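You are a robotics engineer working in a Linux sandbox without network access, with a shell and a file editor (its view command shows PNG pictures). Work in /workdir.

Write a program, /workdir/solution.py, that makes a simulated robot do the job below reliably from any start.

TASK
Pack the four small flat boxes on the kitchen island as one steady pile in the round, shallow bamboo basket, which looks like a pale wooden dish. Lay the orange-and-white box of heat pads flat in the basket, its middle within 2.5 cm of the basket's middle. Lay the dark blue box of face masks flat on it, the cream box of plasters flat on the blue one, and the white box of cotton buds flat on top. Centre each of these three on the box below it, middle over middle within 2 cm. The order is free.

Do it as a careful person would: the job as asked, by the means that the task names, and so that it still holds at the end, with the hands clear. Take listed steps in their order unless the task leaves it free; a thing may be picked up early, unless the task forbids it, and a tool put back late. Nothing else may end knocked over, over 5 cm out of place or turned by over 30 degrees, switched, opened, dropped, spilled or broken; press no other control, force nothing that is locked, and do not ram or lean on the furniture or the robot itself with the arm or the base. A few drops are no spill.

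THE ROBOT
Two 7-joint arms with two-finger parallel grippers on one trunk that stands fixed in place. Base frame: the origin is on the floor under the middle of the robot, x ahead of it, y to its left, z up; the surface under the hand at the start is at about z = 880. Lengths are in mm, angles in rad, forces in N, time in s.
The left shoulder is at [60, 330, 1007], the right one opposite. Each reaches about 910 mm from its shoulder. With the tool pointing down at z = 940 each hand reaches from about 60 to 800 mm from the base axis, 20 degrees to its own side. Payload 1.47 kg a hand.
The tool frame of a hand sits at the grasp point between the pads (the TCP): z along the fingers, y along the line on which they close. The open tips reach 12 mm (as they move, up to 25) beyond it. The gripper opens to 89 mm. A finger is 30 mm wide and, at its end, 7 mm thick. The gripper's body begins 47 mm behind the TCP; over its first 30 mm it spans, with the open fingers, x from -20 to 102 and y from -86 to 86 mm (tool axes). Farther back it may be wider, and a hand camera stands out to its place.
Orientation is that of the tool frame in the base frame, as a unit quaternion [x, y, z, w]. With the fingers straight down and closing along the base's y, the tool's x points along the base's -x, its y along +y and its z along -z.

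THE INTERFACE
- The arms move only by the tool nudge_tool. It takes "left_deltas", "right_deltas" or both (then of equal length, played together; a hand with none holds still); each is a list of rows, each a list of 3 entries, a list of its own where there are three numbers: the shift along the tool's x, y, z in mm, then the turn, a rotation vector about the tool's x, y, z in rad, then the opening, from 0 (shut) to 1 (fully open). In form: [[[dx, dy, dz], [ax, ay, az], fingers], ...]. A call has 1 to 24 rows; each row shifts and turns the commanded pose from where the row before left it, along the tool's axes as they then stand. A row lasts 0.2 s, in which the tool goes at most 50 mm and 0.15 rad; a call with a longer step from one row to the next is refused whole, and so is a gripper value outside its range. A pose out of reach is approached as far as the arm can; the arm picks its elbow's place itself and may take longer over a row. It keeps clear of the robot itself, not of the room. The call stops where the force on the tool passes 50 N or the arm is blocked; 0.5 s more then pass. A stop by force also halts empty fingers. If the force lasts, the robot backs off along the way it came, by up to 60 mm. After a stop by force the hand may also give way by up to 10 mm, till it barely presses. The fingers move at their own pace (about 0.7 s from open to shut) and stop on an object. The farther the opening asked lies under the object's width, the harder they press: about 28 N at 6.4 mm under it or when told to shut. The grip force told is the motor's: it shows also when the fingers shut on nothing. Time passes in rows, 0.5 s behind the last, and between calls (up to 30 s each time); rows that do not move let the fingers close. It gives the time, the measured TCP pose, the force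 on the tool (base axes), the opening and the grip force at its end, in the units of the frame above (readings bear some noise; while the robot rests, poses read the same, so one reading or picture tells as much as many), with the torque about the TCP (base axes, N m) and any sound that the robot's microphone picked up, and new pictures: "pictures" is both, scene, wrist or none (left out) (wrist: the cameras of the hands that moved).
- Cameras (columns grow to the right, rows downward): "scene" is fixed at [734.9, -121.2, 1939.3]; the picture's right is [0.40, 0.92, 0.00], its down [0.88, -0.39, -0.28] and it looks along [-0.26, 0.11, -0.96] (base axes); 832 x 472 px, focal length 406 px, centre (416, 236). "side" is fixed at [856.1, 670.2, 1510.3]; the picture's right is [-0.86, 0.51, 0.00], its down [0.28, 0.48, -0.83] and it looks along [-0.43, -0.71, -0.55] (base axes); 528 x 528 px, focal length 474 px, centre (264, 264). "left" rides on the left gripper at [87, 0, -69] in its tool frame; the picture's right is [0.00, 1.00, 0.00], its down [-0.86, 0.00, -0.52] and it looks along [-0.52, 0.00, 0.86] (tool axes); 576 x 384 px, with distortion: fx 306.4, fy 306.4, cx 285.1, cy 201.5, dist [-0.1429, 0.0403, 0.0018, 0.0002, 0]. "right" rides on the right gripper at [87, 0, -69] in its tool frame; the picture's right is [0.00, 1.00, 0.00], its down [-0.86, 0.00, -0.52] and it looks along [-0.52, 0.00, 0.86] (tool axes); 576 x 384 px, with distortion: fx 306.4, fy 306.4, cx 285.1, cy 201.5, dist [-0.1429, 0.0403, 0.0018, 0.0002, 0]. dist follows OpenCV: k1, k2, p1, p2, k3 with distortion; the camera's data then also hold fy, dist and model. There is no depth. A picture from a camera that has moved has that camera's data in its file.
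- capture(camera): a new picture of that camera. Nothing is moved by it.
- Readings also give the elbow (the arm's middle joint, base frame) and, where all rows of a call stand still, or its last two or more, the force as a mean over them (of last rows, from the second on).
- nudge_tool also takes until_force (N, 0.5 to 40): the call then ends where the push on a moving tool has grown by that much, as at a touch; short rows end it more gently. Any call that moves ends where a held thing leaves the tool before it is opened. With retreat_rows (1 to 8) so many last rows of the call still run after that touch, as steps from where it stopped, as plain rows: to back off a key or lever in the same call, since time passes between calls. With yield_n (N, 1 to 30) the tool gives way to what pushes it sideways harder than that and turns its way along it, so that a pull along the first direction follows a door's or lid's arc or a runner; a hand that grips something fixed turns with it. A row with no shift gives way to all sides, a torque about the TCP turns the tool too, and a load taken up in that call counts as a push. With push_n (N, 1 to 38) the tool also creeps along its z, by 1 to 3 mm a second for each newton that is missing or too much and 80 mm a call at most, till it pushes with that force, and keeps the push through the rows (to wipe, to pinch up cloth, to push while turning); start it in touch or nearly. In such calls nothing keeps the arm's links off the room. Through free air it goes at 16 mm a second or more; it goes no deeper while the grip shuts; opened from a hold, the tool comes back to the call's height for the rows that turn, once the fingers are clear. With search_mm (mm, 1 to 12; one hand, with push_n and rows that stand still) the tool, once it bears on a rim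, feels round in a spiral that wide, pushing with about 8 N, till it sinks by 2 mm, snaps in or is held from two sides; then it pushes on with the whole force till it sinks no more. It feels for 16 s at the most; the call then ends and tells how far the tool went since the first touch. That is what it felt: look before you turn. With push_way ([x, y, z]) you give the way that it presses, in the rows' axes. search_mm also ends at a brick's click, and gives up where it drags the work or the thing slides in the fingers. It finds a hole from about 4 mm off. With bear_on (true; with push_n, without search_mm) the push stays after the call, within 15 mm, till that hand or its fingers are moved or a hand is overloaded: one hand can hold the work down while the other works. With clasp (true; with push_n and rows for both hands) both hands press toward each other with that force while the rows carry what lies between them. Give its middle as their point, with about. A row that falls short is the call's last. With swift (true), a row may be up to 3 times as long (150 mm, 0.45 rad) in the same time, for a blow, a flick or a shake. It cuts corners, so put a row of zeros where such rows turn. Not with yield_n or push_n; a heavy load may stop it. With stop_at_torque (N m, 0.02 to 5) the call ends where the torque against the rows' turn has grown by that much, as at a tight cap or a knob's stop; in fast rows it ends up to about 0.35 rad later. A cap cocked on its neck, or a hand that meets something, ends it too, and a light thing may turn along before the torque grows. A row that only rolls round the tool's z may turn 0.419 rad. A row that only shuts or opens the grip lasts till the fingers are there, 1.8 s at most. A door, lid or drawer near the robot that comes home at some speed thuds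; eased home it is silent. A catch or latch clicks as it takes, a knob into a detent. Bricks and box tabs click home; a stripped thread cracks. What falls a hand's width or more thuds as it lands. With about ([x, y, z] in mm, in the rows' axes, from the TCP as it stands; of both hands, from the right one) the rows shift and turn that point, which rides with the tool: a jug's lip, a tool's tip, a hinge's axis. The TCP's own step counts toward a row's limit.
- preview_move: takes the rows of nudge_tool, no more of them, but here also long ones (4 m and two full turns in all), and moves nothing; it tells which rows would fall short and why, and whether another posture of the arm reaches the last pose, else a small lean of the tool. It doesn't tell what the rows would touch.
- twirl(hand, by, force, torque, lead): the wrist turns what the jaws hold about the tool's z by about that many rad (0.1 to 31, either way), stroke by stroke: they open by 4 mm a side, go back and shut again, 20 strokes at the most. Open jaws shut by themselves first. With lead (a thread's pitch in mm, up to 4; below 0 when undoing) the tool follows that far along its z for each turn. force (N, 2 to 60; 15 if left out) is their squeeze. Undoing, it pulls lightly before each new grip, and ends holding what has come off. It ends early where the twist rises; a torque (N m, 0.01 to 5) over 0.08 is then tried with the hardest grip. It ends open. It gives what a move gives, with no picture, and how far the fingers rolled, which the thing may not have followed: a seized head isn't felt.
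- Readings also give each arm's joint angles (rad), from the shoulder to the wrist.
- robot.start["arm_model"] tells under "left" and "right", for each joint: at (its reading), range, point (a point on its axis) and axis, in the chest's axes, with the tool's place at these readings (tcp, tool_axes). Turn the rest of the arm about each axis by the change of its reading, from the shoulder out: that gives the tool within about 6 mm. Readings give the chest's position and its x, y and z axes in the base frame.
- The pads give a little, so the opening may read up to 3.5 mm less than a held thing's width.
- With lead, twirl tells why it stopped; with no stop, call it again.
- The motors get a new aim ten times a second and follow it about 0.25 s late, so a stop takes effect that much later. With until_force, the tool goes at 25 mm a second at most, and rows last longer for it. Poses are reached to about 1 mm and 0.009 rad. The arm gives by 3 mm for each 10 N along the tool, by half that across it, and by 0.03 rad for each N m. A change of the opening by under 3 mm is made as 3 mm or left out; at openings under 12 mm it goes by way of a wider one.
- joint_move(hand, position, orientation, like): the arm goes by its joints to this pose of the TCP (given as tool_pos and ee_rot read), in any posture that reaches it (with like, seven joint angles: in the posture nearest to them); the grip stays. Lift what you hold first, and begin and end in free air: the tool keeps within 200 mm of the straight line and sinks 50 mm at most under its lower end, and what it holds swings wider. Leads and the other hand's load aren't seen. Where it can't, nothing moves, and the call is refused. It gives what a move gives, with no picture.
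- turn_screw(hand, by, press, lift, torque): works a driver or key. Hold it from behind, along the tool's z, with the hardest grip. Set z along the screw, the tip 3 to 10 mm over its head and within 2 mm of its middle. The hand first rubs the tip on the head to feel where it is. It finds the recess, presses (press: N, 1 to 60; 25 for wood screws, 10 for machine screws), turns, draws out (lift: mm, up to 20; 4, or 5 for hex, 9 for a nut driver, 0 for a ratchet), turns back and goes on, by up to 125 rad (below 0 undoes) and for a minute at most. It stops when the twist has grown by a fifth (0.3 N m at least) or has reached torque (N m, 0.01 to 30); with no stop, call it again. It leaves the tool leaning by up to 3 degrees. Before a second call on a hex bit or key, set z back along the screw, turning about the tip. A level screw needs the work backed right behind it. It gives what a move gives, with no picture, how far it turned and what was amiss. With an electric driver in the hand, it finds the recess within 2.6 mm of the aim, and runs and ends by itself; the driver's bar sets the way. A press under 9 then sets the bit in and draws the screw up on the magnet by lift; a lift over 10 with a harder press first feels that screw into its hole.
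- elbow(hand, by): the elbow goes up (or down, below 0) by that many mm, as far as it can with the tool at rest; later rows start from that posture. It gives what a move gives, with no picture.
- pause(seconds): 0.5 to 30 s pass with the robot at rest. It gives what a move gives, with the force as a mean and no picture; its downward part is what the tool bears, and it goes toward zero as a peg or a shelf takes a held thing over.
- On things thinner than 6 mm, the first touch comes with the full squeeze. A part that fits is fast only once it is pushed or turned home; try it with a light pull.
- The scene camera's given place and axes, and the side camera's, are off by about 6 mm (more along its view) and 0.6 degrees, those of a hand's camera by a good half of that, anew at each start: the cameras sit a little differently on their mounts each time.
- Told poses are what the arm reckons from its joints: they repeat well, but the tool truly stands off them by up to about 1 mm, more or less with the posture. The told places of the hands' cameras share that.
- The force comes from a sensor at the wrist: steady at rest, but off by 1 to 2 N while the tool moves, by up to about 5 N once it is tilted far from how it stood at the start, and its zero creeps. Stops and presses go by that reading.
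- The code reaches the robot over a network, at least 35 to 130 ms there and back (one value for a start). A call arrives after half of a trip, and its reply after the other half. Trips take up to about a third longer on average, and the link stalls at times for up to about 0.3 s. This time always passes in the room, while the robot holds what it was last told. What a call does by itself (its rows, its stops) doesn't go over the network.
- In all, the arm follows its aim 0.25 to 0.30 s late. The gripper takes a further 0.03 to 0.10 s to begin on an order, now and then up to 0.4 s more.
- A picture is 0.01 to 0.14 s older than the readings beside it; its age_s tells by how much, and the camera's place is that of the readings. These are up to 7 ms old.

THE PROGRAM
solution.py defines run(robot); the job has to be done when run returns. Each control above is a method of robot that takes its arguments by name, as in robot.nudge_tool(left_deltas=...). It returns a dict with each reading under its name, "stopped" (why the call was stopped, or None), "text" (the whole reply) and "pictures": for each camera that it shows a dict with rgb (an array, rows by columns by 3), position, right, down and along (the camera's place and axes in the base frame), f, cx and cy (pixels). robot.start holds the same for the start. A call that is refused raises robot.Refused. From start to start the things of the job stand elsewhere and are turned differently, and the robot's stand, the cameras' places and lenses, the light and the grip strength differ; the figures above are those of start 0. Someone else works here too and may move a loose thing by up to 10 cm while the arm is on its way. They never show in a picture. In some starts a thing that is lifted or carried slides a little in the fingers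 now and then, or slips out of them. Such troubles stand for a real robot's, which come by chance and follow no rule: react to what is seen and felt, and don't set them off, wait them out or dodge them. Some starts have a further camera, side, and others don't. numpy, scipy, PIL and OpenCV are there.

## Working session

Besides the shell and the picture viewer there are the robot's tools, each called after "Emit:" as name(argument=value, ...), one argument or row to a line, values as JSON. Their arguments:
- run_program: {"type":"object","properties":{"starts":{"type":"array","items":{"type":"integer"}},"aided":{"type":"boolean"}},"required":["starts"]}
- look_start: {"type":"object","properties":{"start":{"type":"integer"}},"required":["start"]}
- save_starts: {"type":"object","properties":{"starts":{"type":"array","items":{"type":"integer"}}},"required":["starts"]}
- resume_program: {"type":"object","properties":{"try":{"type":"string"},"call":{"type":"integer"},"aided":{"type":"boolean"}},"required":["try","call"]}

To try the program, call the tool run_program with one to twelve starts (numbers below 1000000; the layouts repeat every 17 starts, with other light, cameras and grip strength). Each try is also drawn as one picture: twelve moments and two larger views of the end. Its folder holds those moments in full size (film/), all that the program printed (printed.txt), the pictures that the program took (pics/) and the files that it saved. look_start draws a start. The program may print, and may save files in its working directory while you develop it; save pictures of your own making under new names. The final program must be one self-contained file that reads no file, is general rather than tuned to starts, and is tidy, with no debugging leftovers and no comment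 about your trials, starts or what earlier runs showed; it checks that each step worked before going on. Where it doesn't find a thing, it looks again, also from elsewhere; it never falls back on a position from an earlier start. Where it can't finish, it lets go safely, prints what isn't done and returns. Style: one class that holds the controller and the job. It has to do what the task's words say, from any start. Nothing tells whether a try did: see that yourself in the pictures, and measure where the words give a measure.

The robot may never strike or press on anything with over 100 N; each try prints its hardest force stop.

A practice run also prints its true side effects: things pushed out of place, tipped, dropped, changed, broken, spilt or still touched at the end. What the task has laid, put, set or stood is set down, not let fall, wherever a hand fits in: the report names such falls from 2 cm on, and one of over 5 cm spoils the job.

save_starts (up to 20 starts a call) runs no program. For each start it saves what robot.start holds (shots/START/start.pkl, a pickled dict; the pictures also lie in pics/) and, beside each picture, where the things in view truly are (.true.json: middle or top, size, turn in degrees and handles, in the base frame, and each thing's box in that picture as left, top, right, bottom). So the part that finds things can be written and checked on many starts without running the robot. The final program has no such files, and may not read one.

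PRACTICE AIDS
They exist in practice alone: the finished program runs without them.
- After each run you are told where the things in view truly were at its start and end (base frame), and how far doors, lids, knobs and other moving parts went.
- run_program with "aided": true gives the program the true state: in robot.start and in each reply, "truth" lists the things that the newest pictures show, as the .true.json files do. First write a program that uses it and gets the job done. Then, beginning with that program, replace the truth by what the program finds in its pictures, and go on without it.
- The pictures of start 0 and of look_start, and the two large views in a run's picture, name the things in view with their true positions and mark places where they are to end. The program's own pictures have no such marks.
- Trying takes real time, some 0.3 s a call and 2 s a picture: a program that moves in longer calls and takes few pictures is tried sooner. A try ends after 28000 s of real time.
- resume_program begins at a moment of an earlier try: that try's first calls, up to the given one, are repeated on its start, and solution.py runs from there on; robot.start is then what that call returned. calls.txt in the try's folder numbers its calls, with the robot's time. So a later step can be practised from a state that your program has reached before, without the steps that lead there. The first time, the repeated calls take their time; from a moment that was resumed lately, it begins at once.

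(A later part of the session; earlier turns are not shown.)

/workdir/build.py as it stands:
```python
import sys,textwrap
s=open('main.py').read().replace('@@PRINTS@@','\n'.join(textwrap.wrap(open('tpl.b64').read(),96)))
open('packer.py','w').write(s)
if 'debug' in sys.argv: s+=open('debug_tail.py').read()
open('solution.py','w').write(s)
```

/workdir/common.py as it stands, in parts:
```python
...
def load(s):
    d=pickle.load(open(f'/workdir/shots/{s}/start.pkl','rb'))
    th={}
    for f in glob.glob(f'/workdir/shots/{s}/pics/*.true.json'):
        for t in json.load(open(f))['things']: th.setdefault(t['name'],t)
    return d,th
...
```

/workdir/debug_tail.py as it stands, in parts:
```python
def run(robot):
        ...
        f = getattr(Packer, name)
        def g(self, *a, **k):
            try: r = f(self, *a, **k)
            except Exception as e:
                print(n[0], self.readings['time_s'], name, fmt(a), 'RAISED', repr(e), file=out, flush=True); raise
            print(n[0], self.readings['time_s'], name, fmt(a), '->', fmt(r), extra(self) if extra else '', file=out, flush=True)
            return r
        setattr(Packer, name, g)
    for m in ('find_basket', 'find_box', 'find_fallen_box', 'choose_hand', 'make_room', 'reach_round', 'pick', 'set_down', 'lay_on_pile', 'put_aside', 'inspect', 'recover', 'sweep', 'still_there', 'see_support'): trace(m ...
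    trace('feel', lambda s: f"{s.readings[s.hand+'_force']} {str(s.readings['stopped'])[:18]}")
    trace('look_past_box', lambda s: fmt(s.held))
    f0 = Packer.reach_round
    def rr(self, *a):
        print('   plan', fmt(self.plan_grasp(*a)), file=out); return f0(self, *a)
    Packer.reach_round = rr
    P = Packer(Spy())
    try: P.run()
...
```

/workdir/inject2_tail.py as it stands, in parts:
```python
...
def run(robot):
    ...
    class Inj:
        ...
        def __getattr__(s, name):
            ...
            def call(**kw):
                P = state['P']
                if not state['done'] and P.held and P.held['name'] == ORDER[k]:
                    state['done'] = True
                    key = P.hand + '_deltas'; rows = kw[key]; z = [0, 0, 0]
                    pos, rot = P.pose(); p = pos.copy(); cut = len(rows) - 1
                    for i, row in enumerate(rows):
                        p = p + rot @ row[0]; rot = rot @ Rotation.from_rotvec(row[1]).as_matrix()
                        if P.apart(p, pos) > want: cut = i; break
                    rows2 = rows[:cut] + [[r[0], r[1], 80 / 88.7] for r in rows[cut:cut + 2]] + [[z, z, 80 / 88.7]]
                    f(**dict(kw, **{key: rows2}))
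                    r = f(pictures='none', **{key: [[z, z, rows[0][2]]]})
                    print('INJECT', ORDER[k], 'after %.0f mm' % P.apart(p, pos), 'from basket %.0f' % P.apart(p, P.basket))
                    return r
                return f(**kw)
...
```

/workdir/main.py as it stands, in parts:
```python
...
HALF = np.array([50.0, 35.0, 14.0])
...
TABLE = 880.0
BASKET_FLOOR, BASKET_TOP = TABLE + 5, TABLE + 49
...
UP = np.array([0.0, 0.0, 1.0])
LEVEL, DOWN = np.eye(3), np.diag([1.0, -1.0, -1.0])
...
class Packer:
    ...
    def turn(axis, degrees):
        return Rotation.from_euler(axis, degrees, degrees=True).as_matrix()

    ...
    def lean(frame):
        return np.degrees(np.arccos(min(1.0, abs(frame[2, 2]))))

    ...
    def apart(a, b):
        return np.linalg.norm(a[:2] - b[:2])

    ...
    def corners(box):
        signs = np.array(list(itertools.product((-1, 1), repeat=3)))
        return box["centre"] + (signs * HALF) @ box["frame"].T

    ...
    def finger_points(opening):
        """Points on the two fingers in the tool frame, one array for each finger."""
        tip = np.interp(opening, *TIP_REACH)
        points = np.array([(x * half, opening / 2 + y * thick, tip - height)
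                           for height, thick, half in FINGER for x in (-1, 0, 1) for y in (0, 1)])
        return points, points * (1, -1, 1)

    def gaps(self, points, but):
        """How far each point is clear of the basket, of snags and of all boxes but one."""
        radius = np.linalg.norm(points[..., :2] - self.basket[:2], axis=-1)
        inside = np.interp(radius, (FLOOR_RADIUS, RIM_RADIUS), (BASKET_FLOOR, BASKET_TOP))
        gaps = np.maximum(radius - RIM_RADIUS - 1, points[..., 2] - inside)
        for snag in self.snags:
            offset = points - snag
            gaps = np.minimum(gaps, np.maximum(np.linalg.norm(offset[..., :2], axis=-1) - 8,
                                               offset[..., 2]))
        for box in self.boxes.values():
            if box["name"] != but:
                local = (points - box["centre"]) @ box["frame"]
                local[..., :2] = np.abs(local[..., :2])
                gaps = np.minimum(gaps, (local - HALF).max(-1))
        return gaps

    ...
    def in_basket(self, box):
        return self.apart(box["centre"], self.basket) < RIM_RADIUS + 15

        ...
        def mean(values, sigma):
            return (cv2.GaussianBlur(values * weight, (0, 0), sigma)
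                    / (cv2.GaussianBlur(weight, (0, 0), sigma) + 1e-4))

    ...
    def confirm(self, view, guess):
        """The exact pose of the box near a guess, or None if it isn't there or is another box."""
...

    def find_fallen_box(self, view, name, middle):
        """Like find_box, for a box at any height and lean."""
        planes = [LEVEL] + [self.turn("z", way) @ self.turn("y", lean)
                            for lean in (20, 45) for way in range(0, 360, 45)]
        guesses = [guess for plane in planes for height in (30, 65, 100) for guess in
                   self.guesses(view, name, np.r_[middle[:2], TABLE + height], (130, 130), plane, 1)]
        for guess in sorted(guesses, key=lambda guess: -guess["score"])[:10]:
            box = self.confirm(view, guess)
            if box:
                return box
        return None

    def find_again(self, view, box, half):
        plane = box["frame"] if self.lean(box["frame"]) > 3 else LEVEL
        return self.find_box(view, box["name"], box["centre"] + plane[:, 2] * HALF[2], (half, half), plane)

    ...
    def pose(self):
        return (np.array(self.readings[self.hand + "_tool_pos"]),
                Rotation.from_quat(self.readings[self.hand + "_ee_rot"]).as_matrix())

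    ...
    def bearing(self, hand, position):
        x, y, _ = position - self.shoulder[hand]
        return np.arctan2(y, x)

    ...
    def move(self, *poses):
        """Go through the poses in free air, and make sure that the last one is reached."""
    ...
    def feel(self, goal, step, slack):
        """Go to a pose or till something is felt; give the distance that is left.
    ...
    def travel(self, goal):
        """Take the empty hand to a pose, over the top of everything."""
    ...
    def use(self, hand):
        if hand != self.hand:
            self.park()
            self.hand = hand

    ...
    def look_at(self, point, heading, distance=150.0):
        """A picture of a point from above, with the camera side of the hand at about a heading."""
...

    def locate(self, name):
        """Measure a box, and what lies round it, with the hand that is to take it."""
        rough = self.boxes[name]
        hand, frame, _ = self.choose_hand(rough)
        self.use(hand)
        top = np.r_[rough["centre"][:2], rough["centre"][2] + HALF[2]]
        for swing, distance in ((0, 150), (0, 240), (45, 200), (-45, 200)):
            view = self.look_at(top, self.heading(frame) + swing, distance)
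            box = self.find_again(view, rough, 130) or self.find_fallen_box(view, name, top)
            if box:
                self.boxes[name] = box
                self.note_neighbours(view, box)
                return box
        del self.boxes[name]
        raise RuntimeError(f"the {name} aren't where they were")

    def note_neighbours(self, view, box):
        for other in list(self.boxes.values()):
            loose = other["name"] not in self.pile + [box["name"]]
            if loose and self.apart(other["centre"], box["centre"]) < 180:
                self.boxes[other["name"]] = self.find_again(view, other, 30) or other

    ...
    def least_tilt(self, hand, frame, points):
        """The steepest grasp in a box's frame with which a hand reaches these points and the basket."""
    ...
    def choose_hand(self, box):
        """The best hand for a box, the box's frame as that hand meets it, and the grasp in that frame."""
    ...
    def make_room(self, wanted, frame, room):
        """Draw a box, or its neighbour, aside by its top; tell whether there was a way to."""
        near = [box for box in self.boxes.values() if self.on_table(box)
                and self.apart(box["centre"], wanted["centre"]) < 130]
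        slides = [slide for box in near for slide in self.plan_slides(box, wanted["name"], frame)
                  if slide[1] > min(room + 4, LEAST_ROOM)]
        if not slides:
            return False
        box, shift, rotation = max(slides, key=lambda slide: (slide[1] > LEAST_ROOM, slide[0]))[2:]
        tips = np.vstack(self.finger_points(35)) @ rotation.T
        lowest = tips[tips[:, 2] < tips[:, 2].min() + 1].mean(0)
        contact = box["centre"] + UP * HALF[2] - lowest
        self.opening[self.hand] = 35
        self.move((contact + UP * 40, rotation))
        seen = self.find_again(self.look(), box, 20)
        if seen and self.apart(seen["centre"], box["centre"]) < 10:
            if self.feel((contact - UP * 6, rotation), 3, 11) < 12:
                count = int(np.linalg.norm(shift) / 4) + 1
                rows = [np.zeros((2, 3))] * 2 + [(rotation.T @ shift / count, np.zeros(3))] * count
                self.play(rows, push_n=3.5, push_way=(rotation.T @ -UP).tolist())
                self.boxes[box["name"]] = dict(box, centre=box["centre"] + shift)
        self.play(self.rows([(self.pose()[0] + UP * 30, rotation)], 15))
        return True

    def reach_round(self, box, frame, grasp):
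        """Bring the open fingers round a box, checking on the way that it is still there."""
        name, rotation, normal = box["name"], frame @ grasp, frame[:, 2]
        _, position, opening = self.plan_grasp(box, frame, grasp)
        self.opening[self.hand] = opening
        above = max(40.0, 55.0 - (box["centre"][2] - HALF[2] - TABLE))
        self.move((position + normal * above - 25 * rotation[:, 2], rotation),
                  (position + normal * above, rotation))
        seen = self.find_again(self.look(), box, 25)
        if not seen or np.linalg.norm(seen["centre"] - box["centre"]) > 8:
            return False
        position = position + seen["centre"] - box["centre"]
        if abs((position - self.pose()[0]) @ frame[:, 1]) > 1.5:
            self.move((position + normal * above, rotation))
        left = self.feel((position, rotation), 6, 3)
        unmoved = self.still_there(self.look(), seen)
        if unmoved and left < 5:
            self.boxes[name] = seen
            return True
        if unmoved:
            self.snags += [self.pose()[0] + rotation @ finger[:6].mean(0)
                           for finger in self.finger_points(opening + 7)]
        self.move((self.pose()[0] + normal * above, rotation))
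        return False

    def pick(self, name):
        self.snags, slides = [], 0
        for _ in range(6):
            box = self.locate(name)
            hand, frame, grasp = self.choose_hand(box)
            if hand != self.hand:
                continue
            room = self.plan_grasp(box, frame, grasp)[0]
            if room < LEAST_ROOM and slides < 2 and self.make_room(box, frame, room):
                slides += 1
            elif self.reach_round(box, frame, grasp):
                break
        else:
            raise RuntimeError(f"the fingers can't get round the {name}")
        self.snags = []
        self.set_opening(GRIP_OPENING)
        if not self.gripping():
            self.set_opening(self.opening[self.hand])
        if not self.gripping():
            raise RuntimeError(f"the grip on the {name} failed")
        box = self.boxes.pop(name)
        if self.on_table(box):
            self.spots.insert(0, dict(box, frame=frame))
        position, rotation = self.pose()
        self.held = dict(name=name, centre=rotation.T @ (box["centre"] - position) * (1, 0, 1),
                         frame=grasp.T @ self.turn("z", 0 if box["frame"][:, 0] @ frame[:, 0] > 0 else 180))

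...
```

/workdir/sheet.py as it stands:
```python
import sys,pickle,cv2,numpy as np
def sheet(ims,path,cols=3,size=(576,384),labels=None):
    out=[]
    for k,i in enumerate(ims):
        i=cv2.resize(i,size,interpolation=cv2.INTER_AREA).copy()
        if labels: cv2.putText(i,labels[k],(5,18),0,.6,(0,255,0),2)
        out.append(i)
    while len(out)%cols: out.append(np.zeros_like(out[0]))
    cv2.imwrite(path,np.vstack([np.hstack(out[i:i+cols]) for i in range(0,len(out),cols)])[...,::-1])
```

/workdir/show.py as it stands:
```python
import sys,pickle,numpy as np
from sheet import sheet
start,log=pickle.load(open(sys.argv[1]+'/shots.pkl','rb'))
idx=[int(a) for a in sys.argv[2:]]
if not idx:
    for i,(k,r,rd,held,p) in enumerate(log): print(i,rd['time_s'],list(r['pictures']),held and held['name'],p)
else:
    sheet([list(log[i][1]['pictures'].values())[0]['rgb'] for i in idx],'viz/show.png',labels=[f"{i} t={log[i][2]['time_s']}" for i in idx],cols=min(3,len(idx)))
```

View /workdir/viz/show.png

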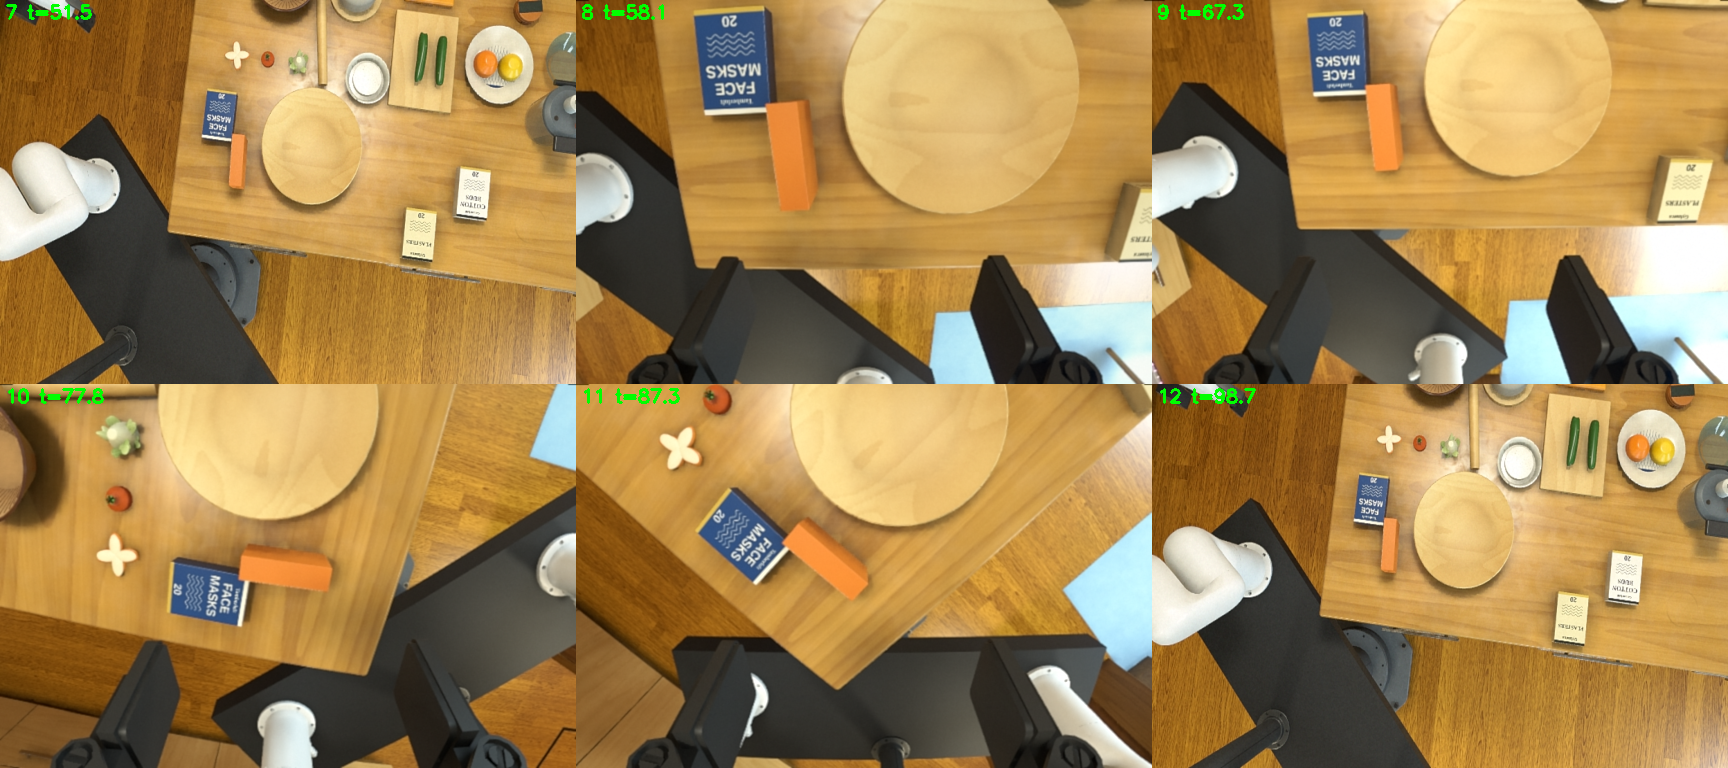

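```bash
cd /workdir && cp main.py main_v3.py && python3 - <<'E'
s=open('main.py').read()
def rep(a,b):
    global s
    assert s.count(a)==1,(s.count(a),a)
    s=s.replace(a,b)
a=s.index('    def find_fallen_box('); b=s.index('    def find_again(')
s=s[:a]+'''    def find_fallen_box(self, view, name, middle):
        """Like find_box, for a box at any height and lean."""
        middle = np.r_[middle[:2], TABLE + 55]
        sight = (view["position"] - middle) / np.linalg.norm(view["position"] - middle)
        planes = [LEVEL] + [self.turn("z", way) @ self.turn("y", lean) for lean, ways in
                            ((20, 8), (45, 8), (90, 16)) for way in np.arange(ways) * 360 / ways]
        guesses = [guess for plane in planes if plane[:, 2] @ sight > 0.4 for offset in range(-56, 57, 28)
                   for guess in self.guesses(view, name, middle + offset * plane[:, 2], (130, 130), plane, 1)]
        for guess in sorted(guesses, key=lambda guess: -guess["score"])[:10]:
            box = self.confirm(view, guess)
            if box:
                return box
        return None

'''+s[b:]
a=s.index('    def locate('); b=s.index('    def note_neighbours(')
s=s[:a]+'''    def locate(self, name):
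        """Measure a box, and what lies round it, with the hand that is to take it."""
        rough = self.boxes[name]
        hand, frame, _ = self.choose_hand(dict(rough, frame=self.turn("z", self.heading(rough["frame"]))))
        self.use(hand)
        top, heading = rough["centre"] + UP * HALF[2], self.heading(frame)
        looks = [(top, heading, 150), (top, heading, 240)]
        for way, aside in itertools.product(np.degrees(self.bearing(hand, top)) + (45, -45), (170, -170)):
            looks.append((np.r_[top[:2], BASKET_TOP] + self.turn("z", way)[:, 1] * aside, way, 130))
        for look in looks:
            view = self.look_at(*look)
            box = self.find_again(view, rough, 130) or self.find_fallen_box(view, name, top)
            if box:
                self.boxes[name] = box
                self.note_neighbours(view, box)
                return box
        del self.boxes[name]
        raise RuntimeError(f"the {name} aren't where they were")

'''+s[b:]
rep('''    def reach_round(''','''    def tip_back(self, box):
        """Tip a box that stands on edge onto its back, if that is toward the basket."""
        normal = box["frame"][:, 2] * (1, 1, 0)
        edge = np.r_[box["centre"][:2], self.corners(box)[:, 2].max() - 12]
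        level = self.turn("z", np.degrees(self.bearing(self.hand, edge)))
        grasp = self.least_tilt(self.hand, level, edge + UP * 60 + [[45], [-20]] * normal)
        if grasp is None or self.in_basket(box) or normal @ (edge - self.basket) < 0:
            raise RuntimeError(f"the {box['name']} stand on edge and can't be tipped back safely")
        rotation = level @ grasp
        touch = edge - self.fingertip(0, rotation)
        self.opening[self.hand] = 0
        self.travel((touch + 45 * normal, rotation))
        self.feel((touch - 8 * normal, rotation), 4, 60)
        self.move((self.pose()[0] + 10 * normal + UP * 50, rotation))
        self.boxes[box["name"]] = dict(box, centre=box["centre"] - 35 * normal, frame=level)

    def reach_round(''')
rep('''        tips = np.vstack(self.finger_points(35)) @ rotation.T
        lowest = tips[tips[:, 2] < tips[:, 2].min() + 1].mean(0)
        contact = box["centre"] + UP * HALF[2] - lowest
''','''        contact = box["centre"] + UP * HALF[2] - self.fingertip(35, rotation)
''')
rep('''    def gaps(self, points, but):''','''    def fingertip(self, opening, rotation):
        """The way from the TCP to the middle of the fingers' lowest edge."""
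        points = np.vstack(self.finger_points(opening)) @ rotation.T
        return points[points[:, 2] < points[:, 2].min() + 1].mean(0)

    def gaps(self, points, but):''')
rep('''            box = self.locate(name)
            hand, frame''','''            box = self.locate(name)
            if self.lean(box["frame"]) > 72:
                self.tip_back(box)
                continue
            hand, frame''')
open('main.py','w').write(s)
t=open('debug_tail.py').read().replace("'make_room'","'make_room', 'tip_back'"); open('debug_tail.py','w').write(t)
t=open('inject2_tail.py').read().replace("if P.apart(p, pos) > want:","if (P.apart(p, pos) > want if BY == 'start' else P.apart(p, P.basket) < want):"); open('inject2_tail.py','w').write(t)
E
python3 build.py debug && cat inject2_tail.py >> solution.py && echo "KS, RANGE, BY = [0], (128, 142), 'basket'" >> solution.py; python3 -c "import ast;ast.parse(open('solution.py').read())"
```

```text
(no output)
```

Emit:
run_program(
  starts=[8,11,6,7,9,2],
  aided=true,
)

```text
start 8: the program ran to its end; ended at 636 s after 132 calls; force stops 0; side effects: heat pads boxs was dropped, not set down; heat pads box was let fall 5 cm into its place; picture: runs/020_start8/film.png
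truly, at the start (base frame, mm): heat pads box middle [376.0, 98.0, 894.0], turned 135.0 degrees; fruit basket top [552.0, 28.0, 885.0], turned 135.0 degrees; face masks box middle [421.0, 212.0, 894.0], turned 135.0 degrees; plasters box middle [640.0, -261.0, 894.0], turned 135.0 degrees; cotton buds box middle [789.0, -274.0, 894.0], turned 135.0 degrees; mandarin peel middle [530.0, 290.0, 884.0], turned 135.0 degrees; bamboo basket middle [552.0, 28.0, 904.0], turned 135.0 degrees; carrot top middle [583.0, 237.0, 894.0], turned 175.0 degrees; cabbage core middle [635.0, 185.0, 896.0], turned -145.0 degrees; utensil top drawer middle [446.0, 35.0, 748.0], slid to 0.0 (shut 0.0, open 276.0); wooden pestle middle [707.0, 184.0, 891.0], turned 143.0 degrees
truly, at the end (base frame, mm): heat pads box middle [407.0, 107.0, 914.0], turned -43.0 degrees; fruit basket top [552.0, 28.0, 885.0], turned 135.0 degrees; face masks box middle [421.0, 212.0, 894.0], turned 135.0 degrees; plasters box middle [640.0, -261.0, 894.0], turned 135.0 degrees; cotton buds box middle [789.0, -274.0, 894.0], turned 135.0 degrees; mandarin peel middle [530.0, 290.0, 884.0], turned 135.0 degrees; carrot top middle [583.0, 237.0, 894.0], turned 175.0 degrees
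truly, parts that move: utensil top drawer slides from 0 (shut) to 276 (open) mm: 0 at the start, 0 to 0 on the way, 0 at the end; utensil second drawer slides from 0 (shut) to 276 (open) mm: 0 at the start, 0 to 0 on the way, 0 at the end; vacuum keeper lid turns from 0 (shut) to 100 (open) degrees: -0 at the start, -0 to -0 on the way, -0 at the end; seasoning top drawer slides from 0 (shut) to 276 (open) mm: 0 at the start, 0 to 0 on the way, 0 at the end
INJECT heat pads after 69 mm from basket 120
Setback: the heat pads slipped out of the fingers.
Setback: the heat pads aren't where they were.
Setback: the heat pads aren't found.
Setback: the heat pads aren't found.
Setback: the heat pads aren't found.
Setback: the heat pads aren't found.
Not done: heat pads, face masks, plasters, cotton buds

start 11: the program ran to its end; ended at 82 s after 43 calls; force stops 0; side effects: none; picture: runs/020_start11/film.png
truly, at the start (base frame, mm): heat pads box middle [265.0, 151.0, 894.0], turned 135.0 degrees; fruit basket top [569.0, 40.0, 885.0], turned -44.0 degrees; face masks box middle [412.0, 155.0, 894.0], turned 135.0 degrees; plasters box middle [694.0, -67.0, 894.0], turned 135.0 degrees; cotton buds box middle [815.0, -249.0, 894.0], turned 135.0 degrees; bamboo basket middle [569.0, 40.0, 904.0], turned -44.0 degrees; mandarin peel middle [565.0, 325.0, 884.0], turned 135.0 degrees; carrot top middle [619.0, 272.0, 894.0], turned 175.0 degrees; cabbage core middle [671.0, 220.0, 896.0], turned -145.0 degrees; utensil top drawer middle [481.0, 71.0, 748.0], slid to 0.0 (shut 0.0, open 276.0)
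truly, at the end (base frame, mm): heat pads box middle [571.0, 41.0, 899.0], turned 139.0 degrees; fruit basket top [569.0, 40.0, 885.0], turned -44.0 degrees; face masks box middle [412.0, 155.0, 894.0], turned 135.0 degrees; plasters box middle [694.0, -67.0, 894.0], turned 135.0 degrees; cotton buds box middle [815.0, -249.0, 894.0], turned 135.0 degrees; bamboo basket middle [569.0, 40.0, 904.0], turned -44.0 degrees; cabbage core middle [671.0, 220.0, 896.0], turned -145.0 degrees; radish grating dish middle [778.0, 92.0, 892.0], turned 135.0 degrees; carrot top middle [619.0, 272.0, 894.0], turned 175.0 degrees; wooden pestle middle [742.0, 219.0, 891.0], turned 143.0 degrees; utensil top drawer middle [481.0, 71.0, 748.0], slid to 0.0 (shut 0.0, open 276.0); mandarin peel middle [565.0, 325.0, 884.0], turned 135.0 degrees; pickling cucumber middle [903.0, 46.0, 903.0], turned 127.0 degrees; wooden board middle [909.0, 39.0, 886.0], turned 135.0 degrees; pickling cucumber middle [935.0, 14.0, 903.0], turned 135.0 degrees; pickling weight middle [873.0, 251.0, 942.0], turned 135.0 degrees
truly, parts that move: utensil top drawer slides from 0 (shut) to 276 (open) mm: 0 at the start, 0 to 0 on the way, 0 at the end
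INJECT heat pads after 205 mm from basket 119
Setback: the heat pads slipped out of the fingers.
Done: the four boxes are piled in the basket.

start 6: the program ran to its end; ended at 89 s after 42 calls; force stops 0; side effects: none; picture: runs/020_start6/film.png
truly, at the start (base frame, mm): heat pads box middle [339.0, 153.0, 894.0], turned 135.0 degrees; fruit basket top [540.0, -53.0, 885.0], turned -135.0 degrees; face masks box middle [485.0, 199.0, 894.0], turned 135.0 degrees; plasters box middle [755.0, -236.0, 894.0], turned 135.0 degrees; cotton buds box middle [595.0, -245.0, 894.0], turned 135.0 degrees; bamboo basket middle [540.0, -53.0, 904.0], turned -135.0 degrees; mandarin peel middle [565.0, 255.0, 884.0], turned 135.0 degrees; carrot top middle [619.0, 202.0, 894.0], turned 175.0 degrees; cabbage core middle [671.0, 149.0, 896.0], turned -145.0 degrees; utensil top drawer middle [481.0, 0.0, 748.0], slid to 0.0 (shut 0.0, open 276.0); wooden pestle middle [742.0, 148.0, 891.0], turned 143.0 degrees
truly, at the end (base frame, mm): heat pads box middle [545.0, -52.0, 899.0], turned 138.0 degrees; fruit basket top [540.0, -53.0, 885.0], turned -135.0 degrees; face masks box middle [485.0, 199.0, 894.0], turned 135.0 degrees; plasters box middle [755.0, -236.0, 894.0], turned 135.0 degrees; cotton buds box middle [595.0, -245.0, 894.0], turned 135.0 degrees; bamboo basket middle [540.0, -53.0, 904.0], turned -135.0 degrees; cabbage core middle [671.0, 149.0, 896.0], turned -145.0 degrees; radish grating dish middle [778.0, 21.0, 892.0], turned 135.0 degrees; carrot top middle [619.0, 202.0, 894.0], turned 175.0 degrees; wooden pestle middle [742.0, 148.0, 891.0], turned 143.0 degrees; mandarin peel middle [565.0, 255.0, 884.0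], turned 135.0 degrees; pickling cucumber middle [903.0, -25.0, 903.0], turned 127.0 degrees; wooden board middle [909.0, -32.0, 886.0], turned 135.0 degrees; pickling cucumber middle [935.0, -57.0, 903.0], turned 135.0 degrees
truly, parts that move: utensil top drawer slides from 0 (shut) to 276 (open) mm: 0 at the start, 0 to 0 on the way, 0 at the end
INJECT heat pads after 177 mm from basket 113
Setback: the heat pads slipped out of the fingers.
Done: the four boxes are piled in the basket.

start 7: the program ran to its end; ended at 99 s after 45 calls; force stops 0; side effects: none; picture: runs/020_start7/film.png
truly, at the start (base frame, mm): heat pads box middle [334.0, 71.0, 894.0], turned 135.0 degrees; fruit basket top [534.0, -74.0, 885.0], turned 140.0 degrees; face masks box middle [400.0, 165.0, 894.0], turned 135.0 degrees; plasters box middle [637.0, -233.0, 894.0], turned 135.0 degrees; cotton buds box middle [723.0, -281.0, 894.0], turned 135.0 degrees; bamboo basket middle [534.0, -74.0, 904.0], turned 140.0 degrees; mandarin peel middle [565.0, 255.0, 884.0], turned 135.0 degrees; carrot top middle [619.0, 202.0, 894.0], turned 175.0 degrees; cabbage core middle [671.0, 149.0, 896.0], turned -145.0 degrees; utensil top drawer middle [481.0, 0.0, 748.0], slid to 0.0 (shut 0.0, open 276.0); wooden pestle middle [742.0, 148.0, 891.0], turned 143.0 degrees
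truly, at the end (base frame, mm): heat pads box middle [535.0, -74.0, 899.0], turned 132.0 degrees; fruit basket top [534.0, -74.0, 885.0], turned 140.0 degrees; face masks box middle [400.0, 165.0, 894.0], turned 135.0 degrees; plasters box middle [637.0, -233.0, 894.0], turned 135.0 degrees; cotton buds box middle [723.0, -281.0, 894.0], turned 135.0 degrees; bamboo basket middle [534.0, -74.0, 904.0], turned 140.0 degrees; utensil top drawer middle [481.0, 0.0, 748.0], slid to 0.0 (shut 0.0, open 276.0); cabbage core middle [671.0, 149.0, 896.0], turned -145.0 degrees; radish grating dish middle [778.0, 21.0, 892.0], turned 135.0 degrees; carrot top middle [619.0, 202.0, 894.0], turned 175.0 degrees; wooden pestle middle [742.0, 148.0, 891.0], turned 143.0 degrees; mandarin peel middle [565.0, 255.0, 884.0], turned 135.0 degrees; pickling cucumber middle [903.0, -25.0, 903.0], turned 127.0 degrees; wooden board middle [909.0, -32.0, 886.0], turned 135.0 degrees
truly, parts that move: utensil top drawer slides from 0 (shut) to 276 (open) mm: 0 at the start, 0 to 0 on the way, 0 at the end; utensil second drawer slides from 0 (shut) to 276 (open) mm: 0 at the start, 0 to 0 on the way, 0 at the end; seasoning top drawer slides from 0 (shut) to 276 (open) mm: 0 at the start, 0 to 0 on the way, 0 at the end
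INJECT heat pads after 124 mm from basket 122
Setback: the heat pads slipped out of the fingers.
Done: the four boxes are piled in the basket.

start 9: the program ran to its end; ended at 93 s after 43 calls; force stops 0; side effects: none; picture: runs/020_start9/film.png
truly, at the start (base frame, mm): heat pads box middle [409.0, 132.0, 894.0], turned 135.0 degrees; fruit basket top [557.0, -47.0, 885.0], turned -149.0 degrees; face masks box middle [457.0, 259.0, 894.0], turned 135.0 degrees; plasters box middle [686.0, -249.0, 894.0], turned 135.0 degrees; cotton buds box middle [785.0, -280.0, 894.0], turned 135.0 degrees; bamboo basket middle [557.0, -47.0, 904.0], turned -149.0 degrees; mandarin peel middle [565.0, 255.0, 884.0], turned 135.0 degrees; carrot top middle [619.0, 202.0, 894.0], turned 175.0 degrees; cabbage core middle [671.0, 149.0, 896.0], turned -145.0 degrees
truly, at the end (base frame, mm): heat pads box middle [560.0, -45.0, 899.0], turned 134.0 degrees; fruit basket top [557.0, -47.0, 885.0], turned -149.0 degrees; face masks box middle [457.0, 259.0, 894.0], turned 135.0 degrees; plasters box middle [686.0, -249.0, 894.0], turned 135.0 degrees; cotton buds box middle [785.0, -280.0, 894.0], turned 135.0 degrees; bamboo basket middle [557.0, -47.0, 904.0], turned -149.0 degrees; cabbage core middle [671.0, 149.0, 896.0], turned -145.0 degrees; radish grating dish middle [778.0, 21.0, 892.0], turned 135.0 degrees; carrot top middle [619.0, 202.0, 894.0], turned 175.0 degrees; utensil top drawer middle [481.0, 0.0, 748.0], slid to 0.0 (shut 0.0, open 276.0); wooden pestle middle [742.0, 148.0, 891.0], turned 143.0 degrees; mandarin peel middle [565.0, 255.0, 884.0], turned 135.0 degrees; pickling cucumber middle [903.0, -25.0, 903.0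], turned 127.0 degrees; wooden board middle [909.0, -32.0, 886.0], turned 135.0 degrees; pickling cucumber middle [935.0, -57.0, 903.0], turned 135.0 degrees; pickling weight middle [873.0, 180.0, 942.0], turned 135.0 degrees
truly, parts that move: utensil top drawer slides from 0 (shut) to 276 (open) mm: 0 at the start, 0 to 0 on the way, 0 at the end; utensil second drawer slides from 0 (shut) to 276 (open) mm: 0 at the start, 0 to 0 on the way, 0 at the end
INJECT heat pads after 116 mm from basket 117
Setback: the heat pads slipped out of the fingers.
Done: the four boxes are piled in the basket.

start 2: the program ran to its end; ended at 592 s after 124 calls; force stops 0; side effects: heat pads boxs was dropped, not set down; heat pads box was let fall 5 cm into its place; picture: runs/020_start2/film.png
truly, at the start (base frame, mm): heat pads box middle [290.0, 115.0, 894.0], turned 135.0 degrees; fruit basket top [552.0, 28.0, 885.0], turned 135.0 degrees; face masks box middle [421.0, 185.0, 894.0], turned 135.0 degrees; plasters box middle [772.0, -276.0, 894.0], turned 135.0 degrees; cotton buds box middle [701.0, -86.0, 894.0], turned 135.0 degrees; bamboo basket middle [552.0, 28.0, 904.0], turned 135.0 degrees; mandarin peel middle [530.0, 290.0, 884.0], turned 135.0 degrees; carrot top middle [583.0, 237.0, 894.0], turned 175.0 degrees; cabbage core middle [635.0, 185.0, 896.0], turned -145.0 degrees; utensil top drawer middle [446.0, 35.0, 748.0], slid to 0.0 (shut 0.0, open 276.0); wooden pestle middle [707.0, 184.0, 891.0], turned 143.0 degrees
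truly, at the end (base frame, mm): heat pads box middle [406.0, 97.0, 915.0], turned -45.0 degrees; fruit basket top [552.0, 28.0, 885.0], turned 135.0 degrees; face masks box middle [421.0, 186.0, 894.0], turned 135.0 degrees; plasters box middle [772.0, -276.0, 894.0], turned 135.0 degrees; cotton buds box middle [701.0, -86.0, 894.0], turned 135.0 degrees; mandarin peel middle [530.0, 290.0, 884.0], turned 135.0 degrees; carrot top middle [583.0, 237.0, 894.0], turned 175.0 degrees; sesame pot middle [672.0, 481.0, 908.0], turned 135.0 degrees
truly, parts that move: utensil top drawer slides from 0 (shut) to 276 (open) mm: 0 at the start, 0 to 0 on the way, 0 at the end; utensil second drawer slides from 0 (shut) to 276 (open) mm: 0 at the start, 0 to 0 on the way, 0 at the end; vacuum keeper lid turns from 0 (shut) to 100 (open) degrees: -0 at the start, -0 to -0 on the way, -0 at the end; seasoning top drawer slides from 0 (shut) to 276 (open) mm: 0 at the start, 0 to 0 on the way, 0 at the end
INJECT heat pads after 158 mm from basket 119
Setback: the heat pads slipped out of the fingers.
Setback: the heat pads aren't where they were.
Setback: the heat pads aren't found.
Setback: the heat pads aren't found.
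Setback: the heat pads aren't found.
Setback: the heat pads aren't found.
Not done: heat pads, face masks, plasters, cotton buds
```

```bash
cd /workdir && python3 events.py 020 | cut -c1-220; grep -h "tip_back\|make_room" runs/020_*/trace.txt | cut -c1-200; python3 show.py runs/020_start8 | sed -n 7,17p; python3 - <<'E'
import pickle
from sheet import sheet
ims=[];labs=[]
for r in ('runs/020_start8','runs/020_start2'):
    start,log=pickle.load(open(r+'/shots.pkl','rb'))
    idx=[i for i,l in enumerate(log) if 'scene' in l[1]['pictures']]
    for i in range(idx[1]+3,idx[1]+7):
        ims.append(list(log[i][1]['pictures'].values())[0]['rgb']); labs.append(f'{r[-6:]} {i}')
sheet(ims,'viz/show.png',labels=labs,cols=4)
E
```

```text
020_start2  left  | ERR@21:'the heat pads slipped out of the fingers') fallen:None fallen:None fallen:None fallen:None fallen:None fallen:None ERR@37:"the heat pads aren't where they were") fallen:None fallen:None fallen
020_start6 heat(-0.3,21.7,1) left 10.2 | ERR@21:'the heat pads slipped out of the fingers') fallen:<heat pads [440.0, 51.8, 913.3] h48 l44.5 s0.88>
020_start7 heat(-0.9,22.3,1) left 9.8 | ERR@21:'the heat pads slipped out of the fingers') fallen:<heat pads [420.4, 21.4, 913.3] h42 l43.1 s0.91>
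020_start8  left  | ERR@20:'the heat pads slipped out of the fingers') fallen:None fallen:None fallen:None fallen:None fallen:None fallen:None ERR@35:"the heat pads aren't where they were") fallen:None fallen:None fallen
020_start9 heat(-2.3,23.1,2) left 8.9 | ERR@21:'the heat pads slipped out of the fingers') fallen:<heat pads [464.3, 66.4, 913.8] h44 l48.2 s0.91>
020_start11 heat(-1.0,12.3,0) left 9.2 | ERR@20:'the heat pads slipped out of the fingers')
6 42.0 ['left'] None 0
7 51.6 ['scene'] None 0
8 58.3 ['left'] None 0
9 71.0 ['left'] None 0
10 84.1 ['left'] None 0
11 98.6 ['left'] None 0
12 113.5 ['left'] None 0
13 127.4 ['left'] None 0
14 142.4 ['scene'] None 0
15 142.4 ['side'] None 0
16 150.2 ['left'] None 0
```

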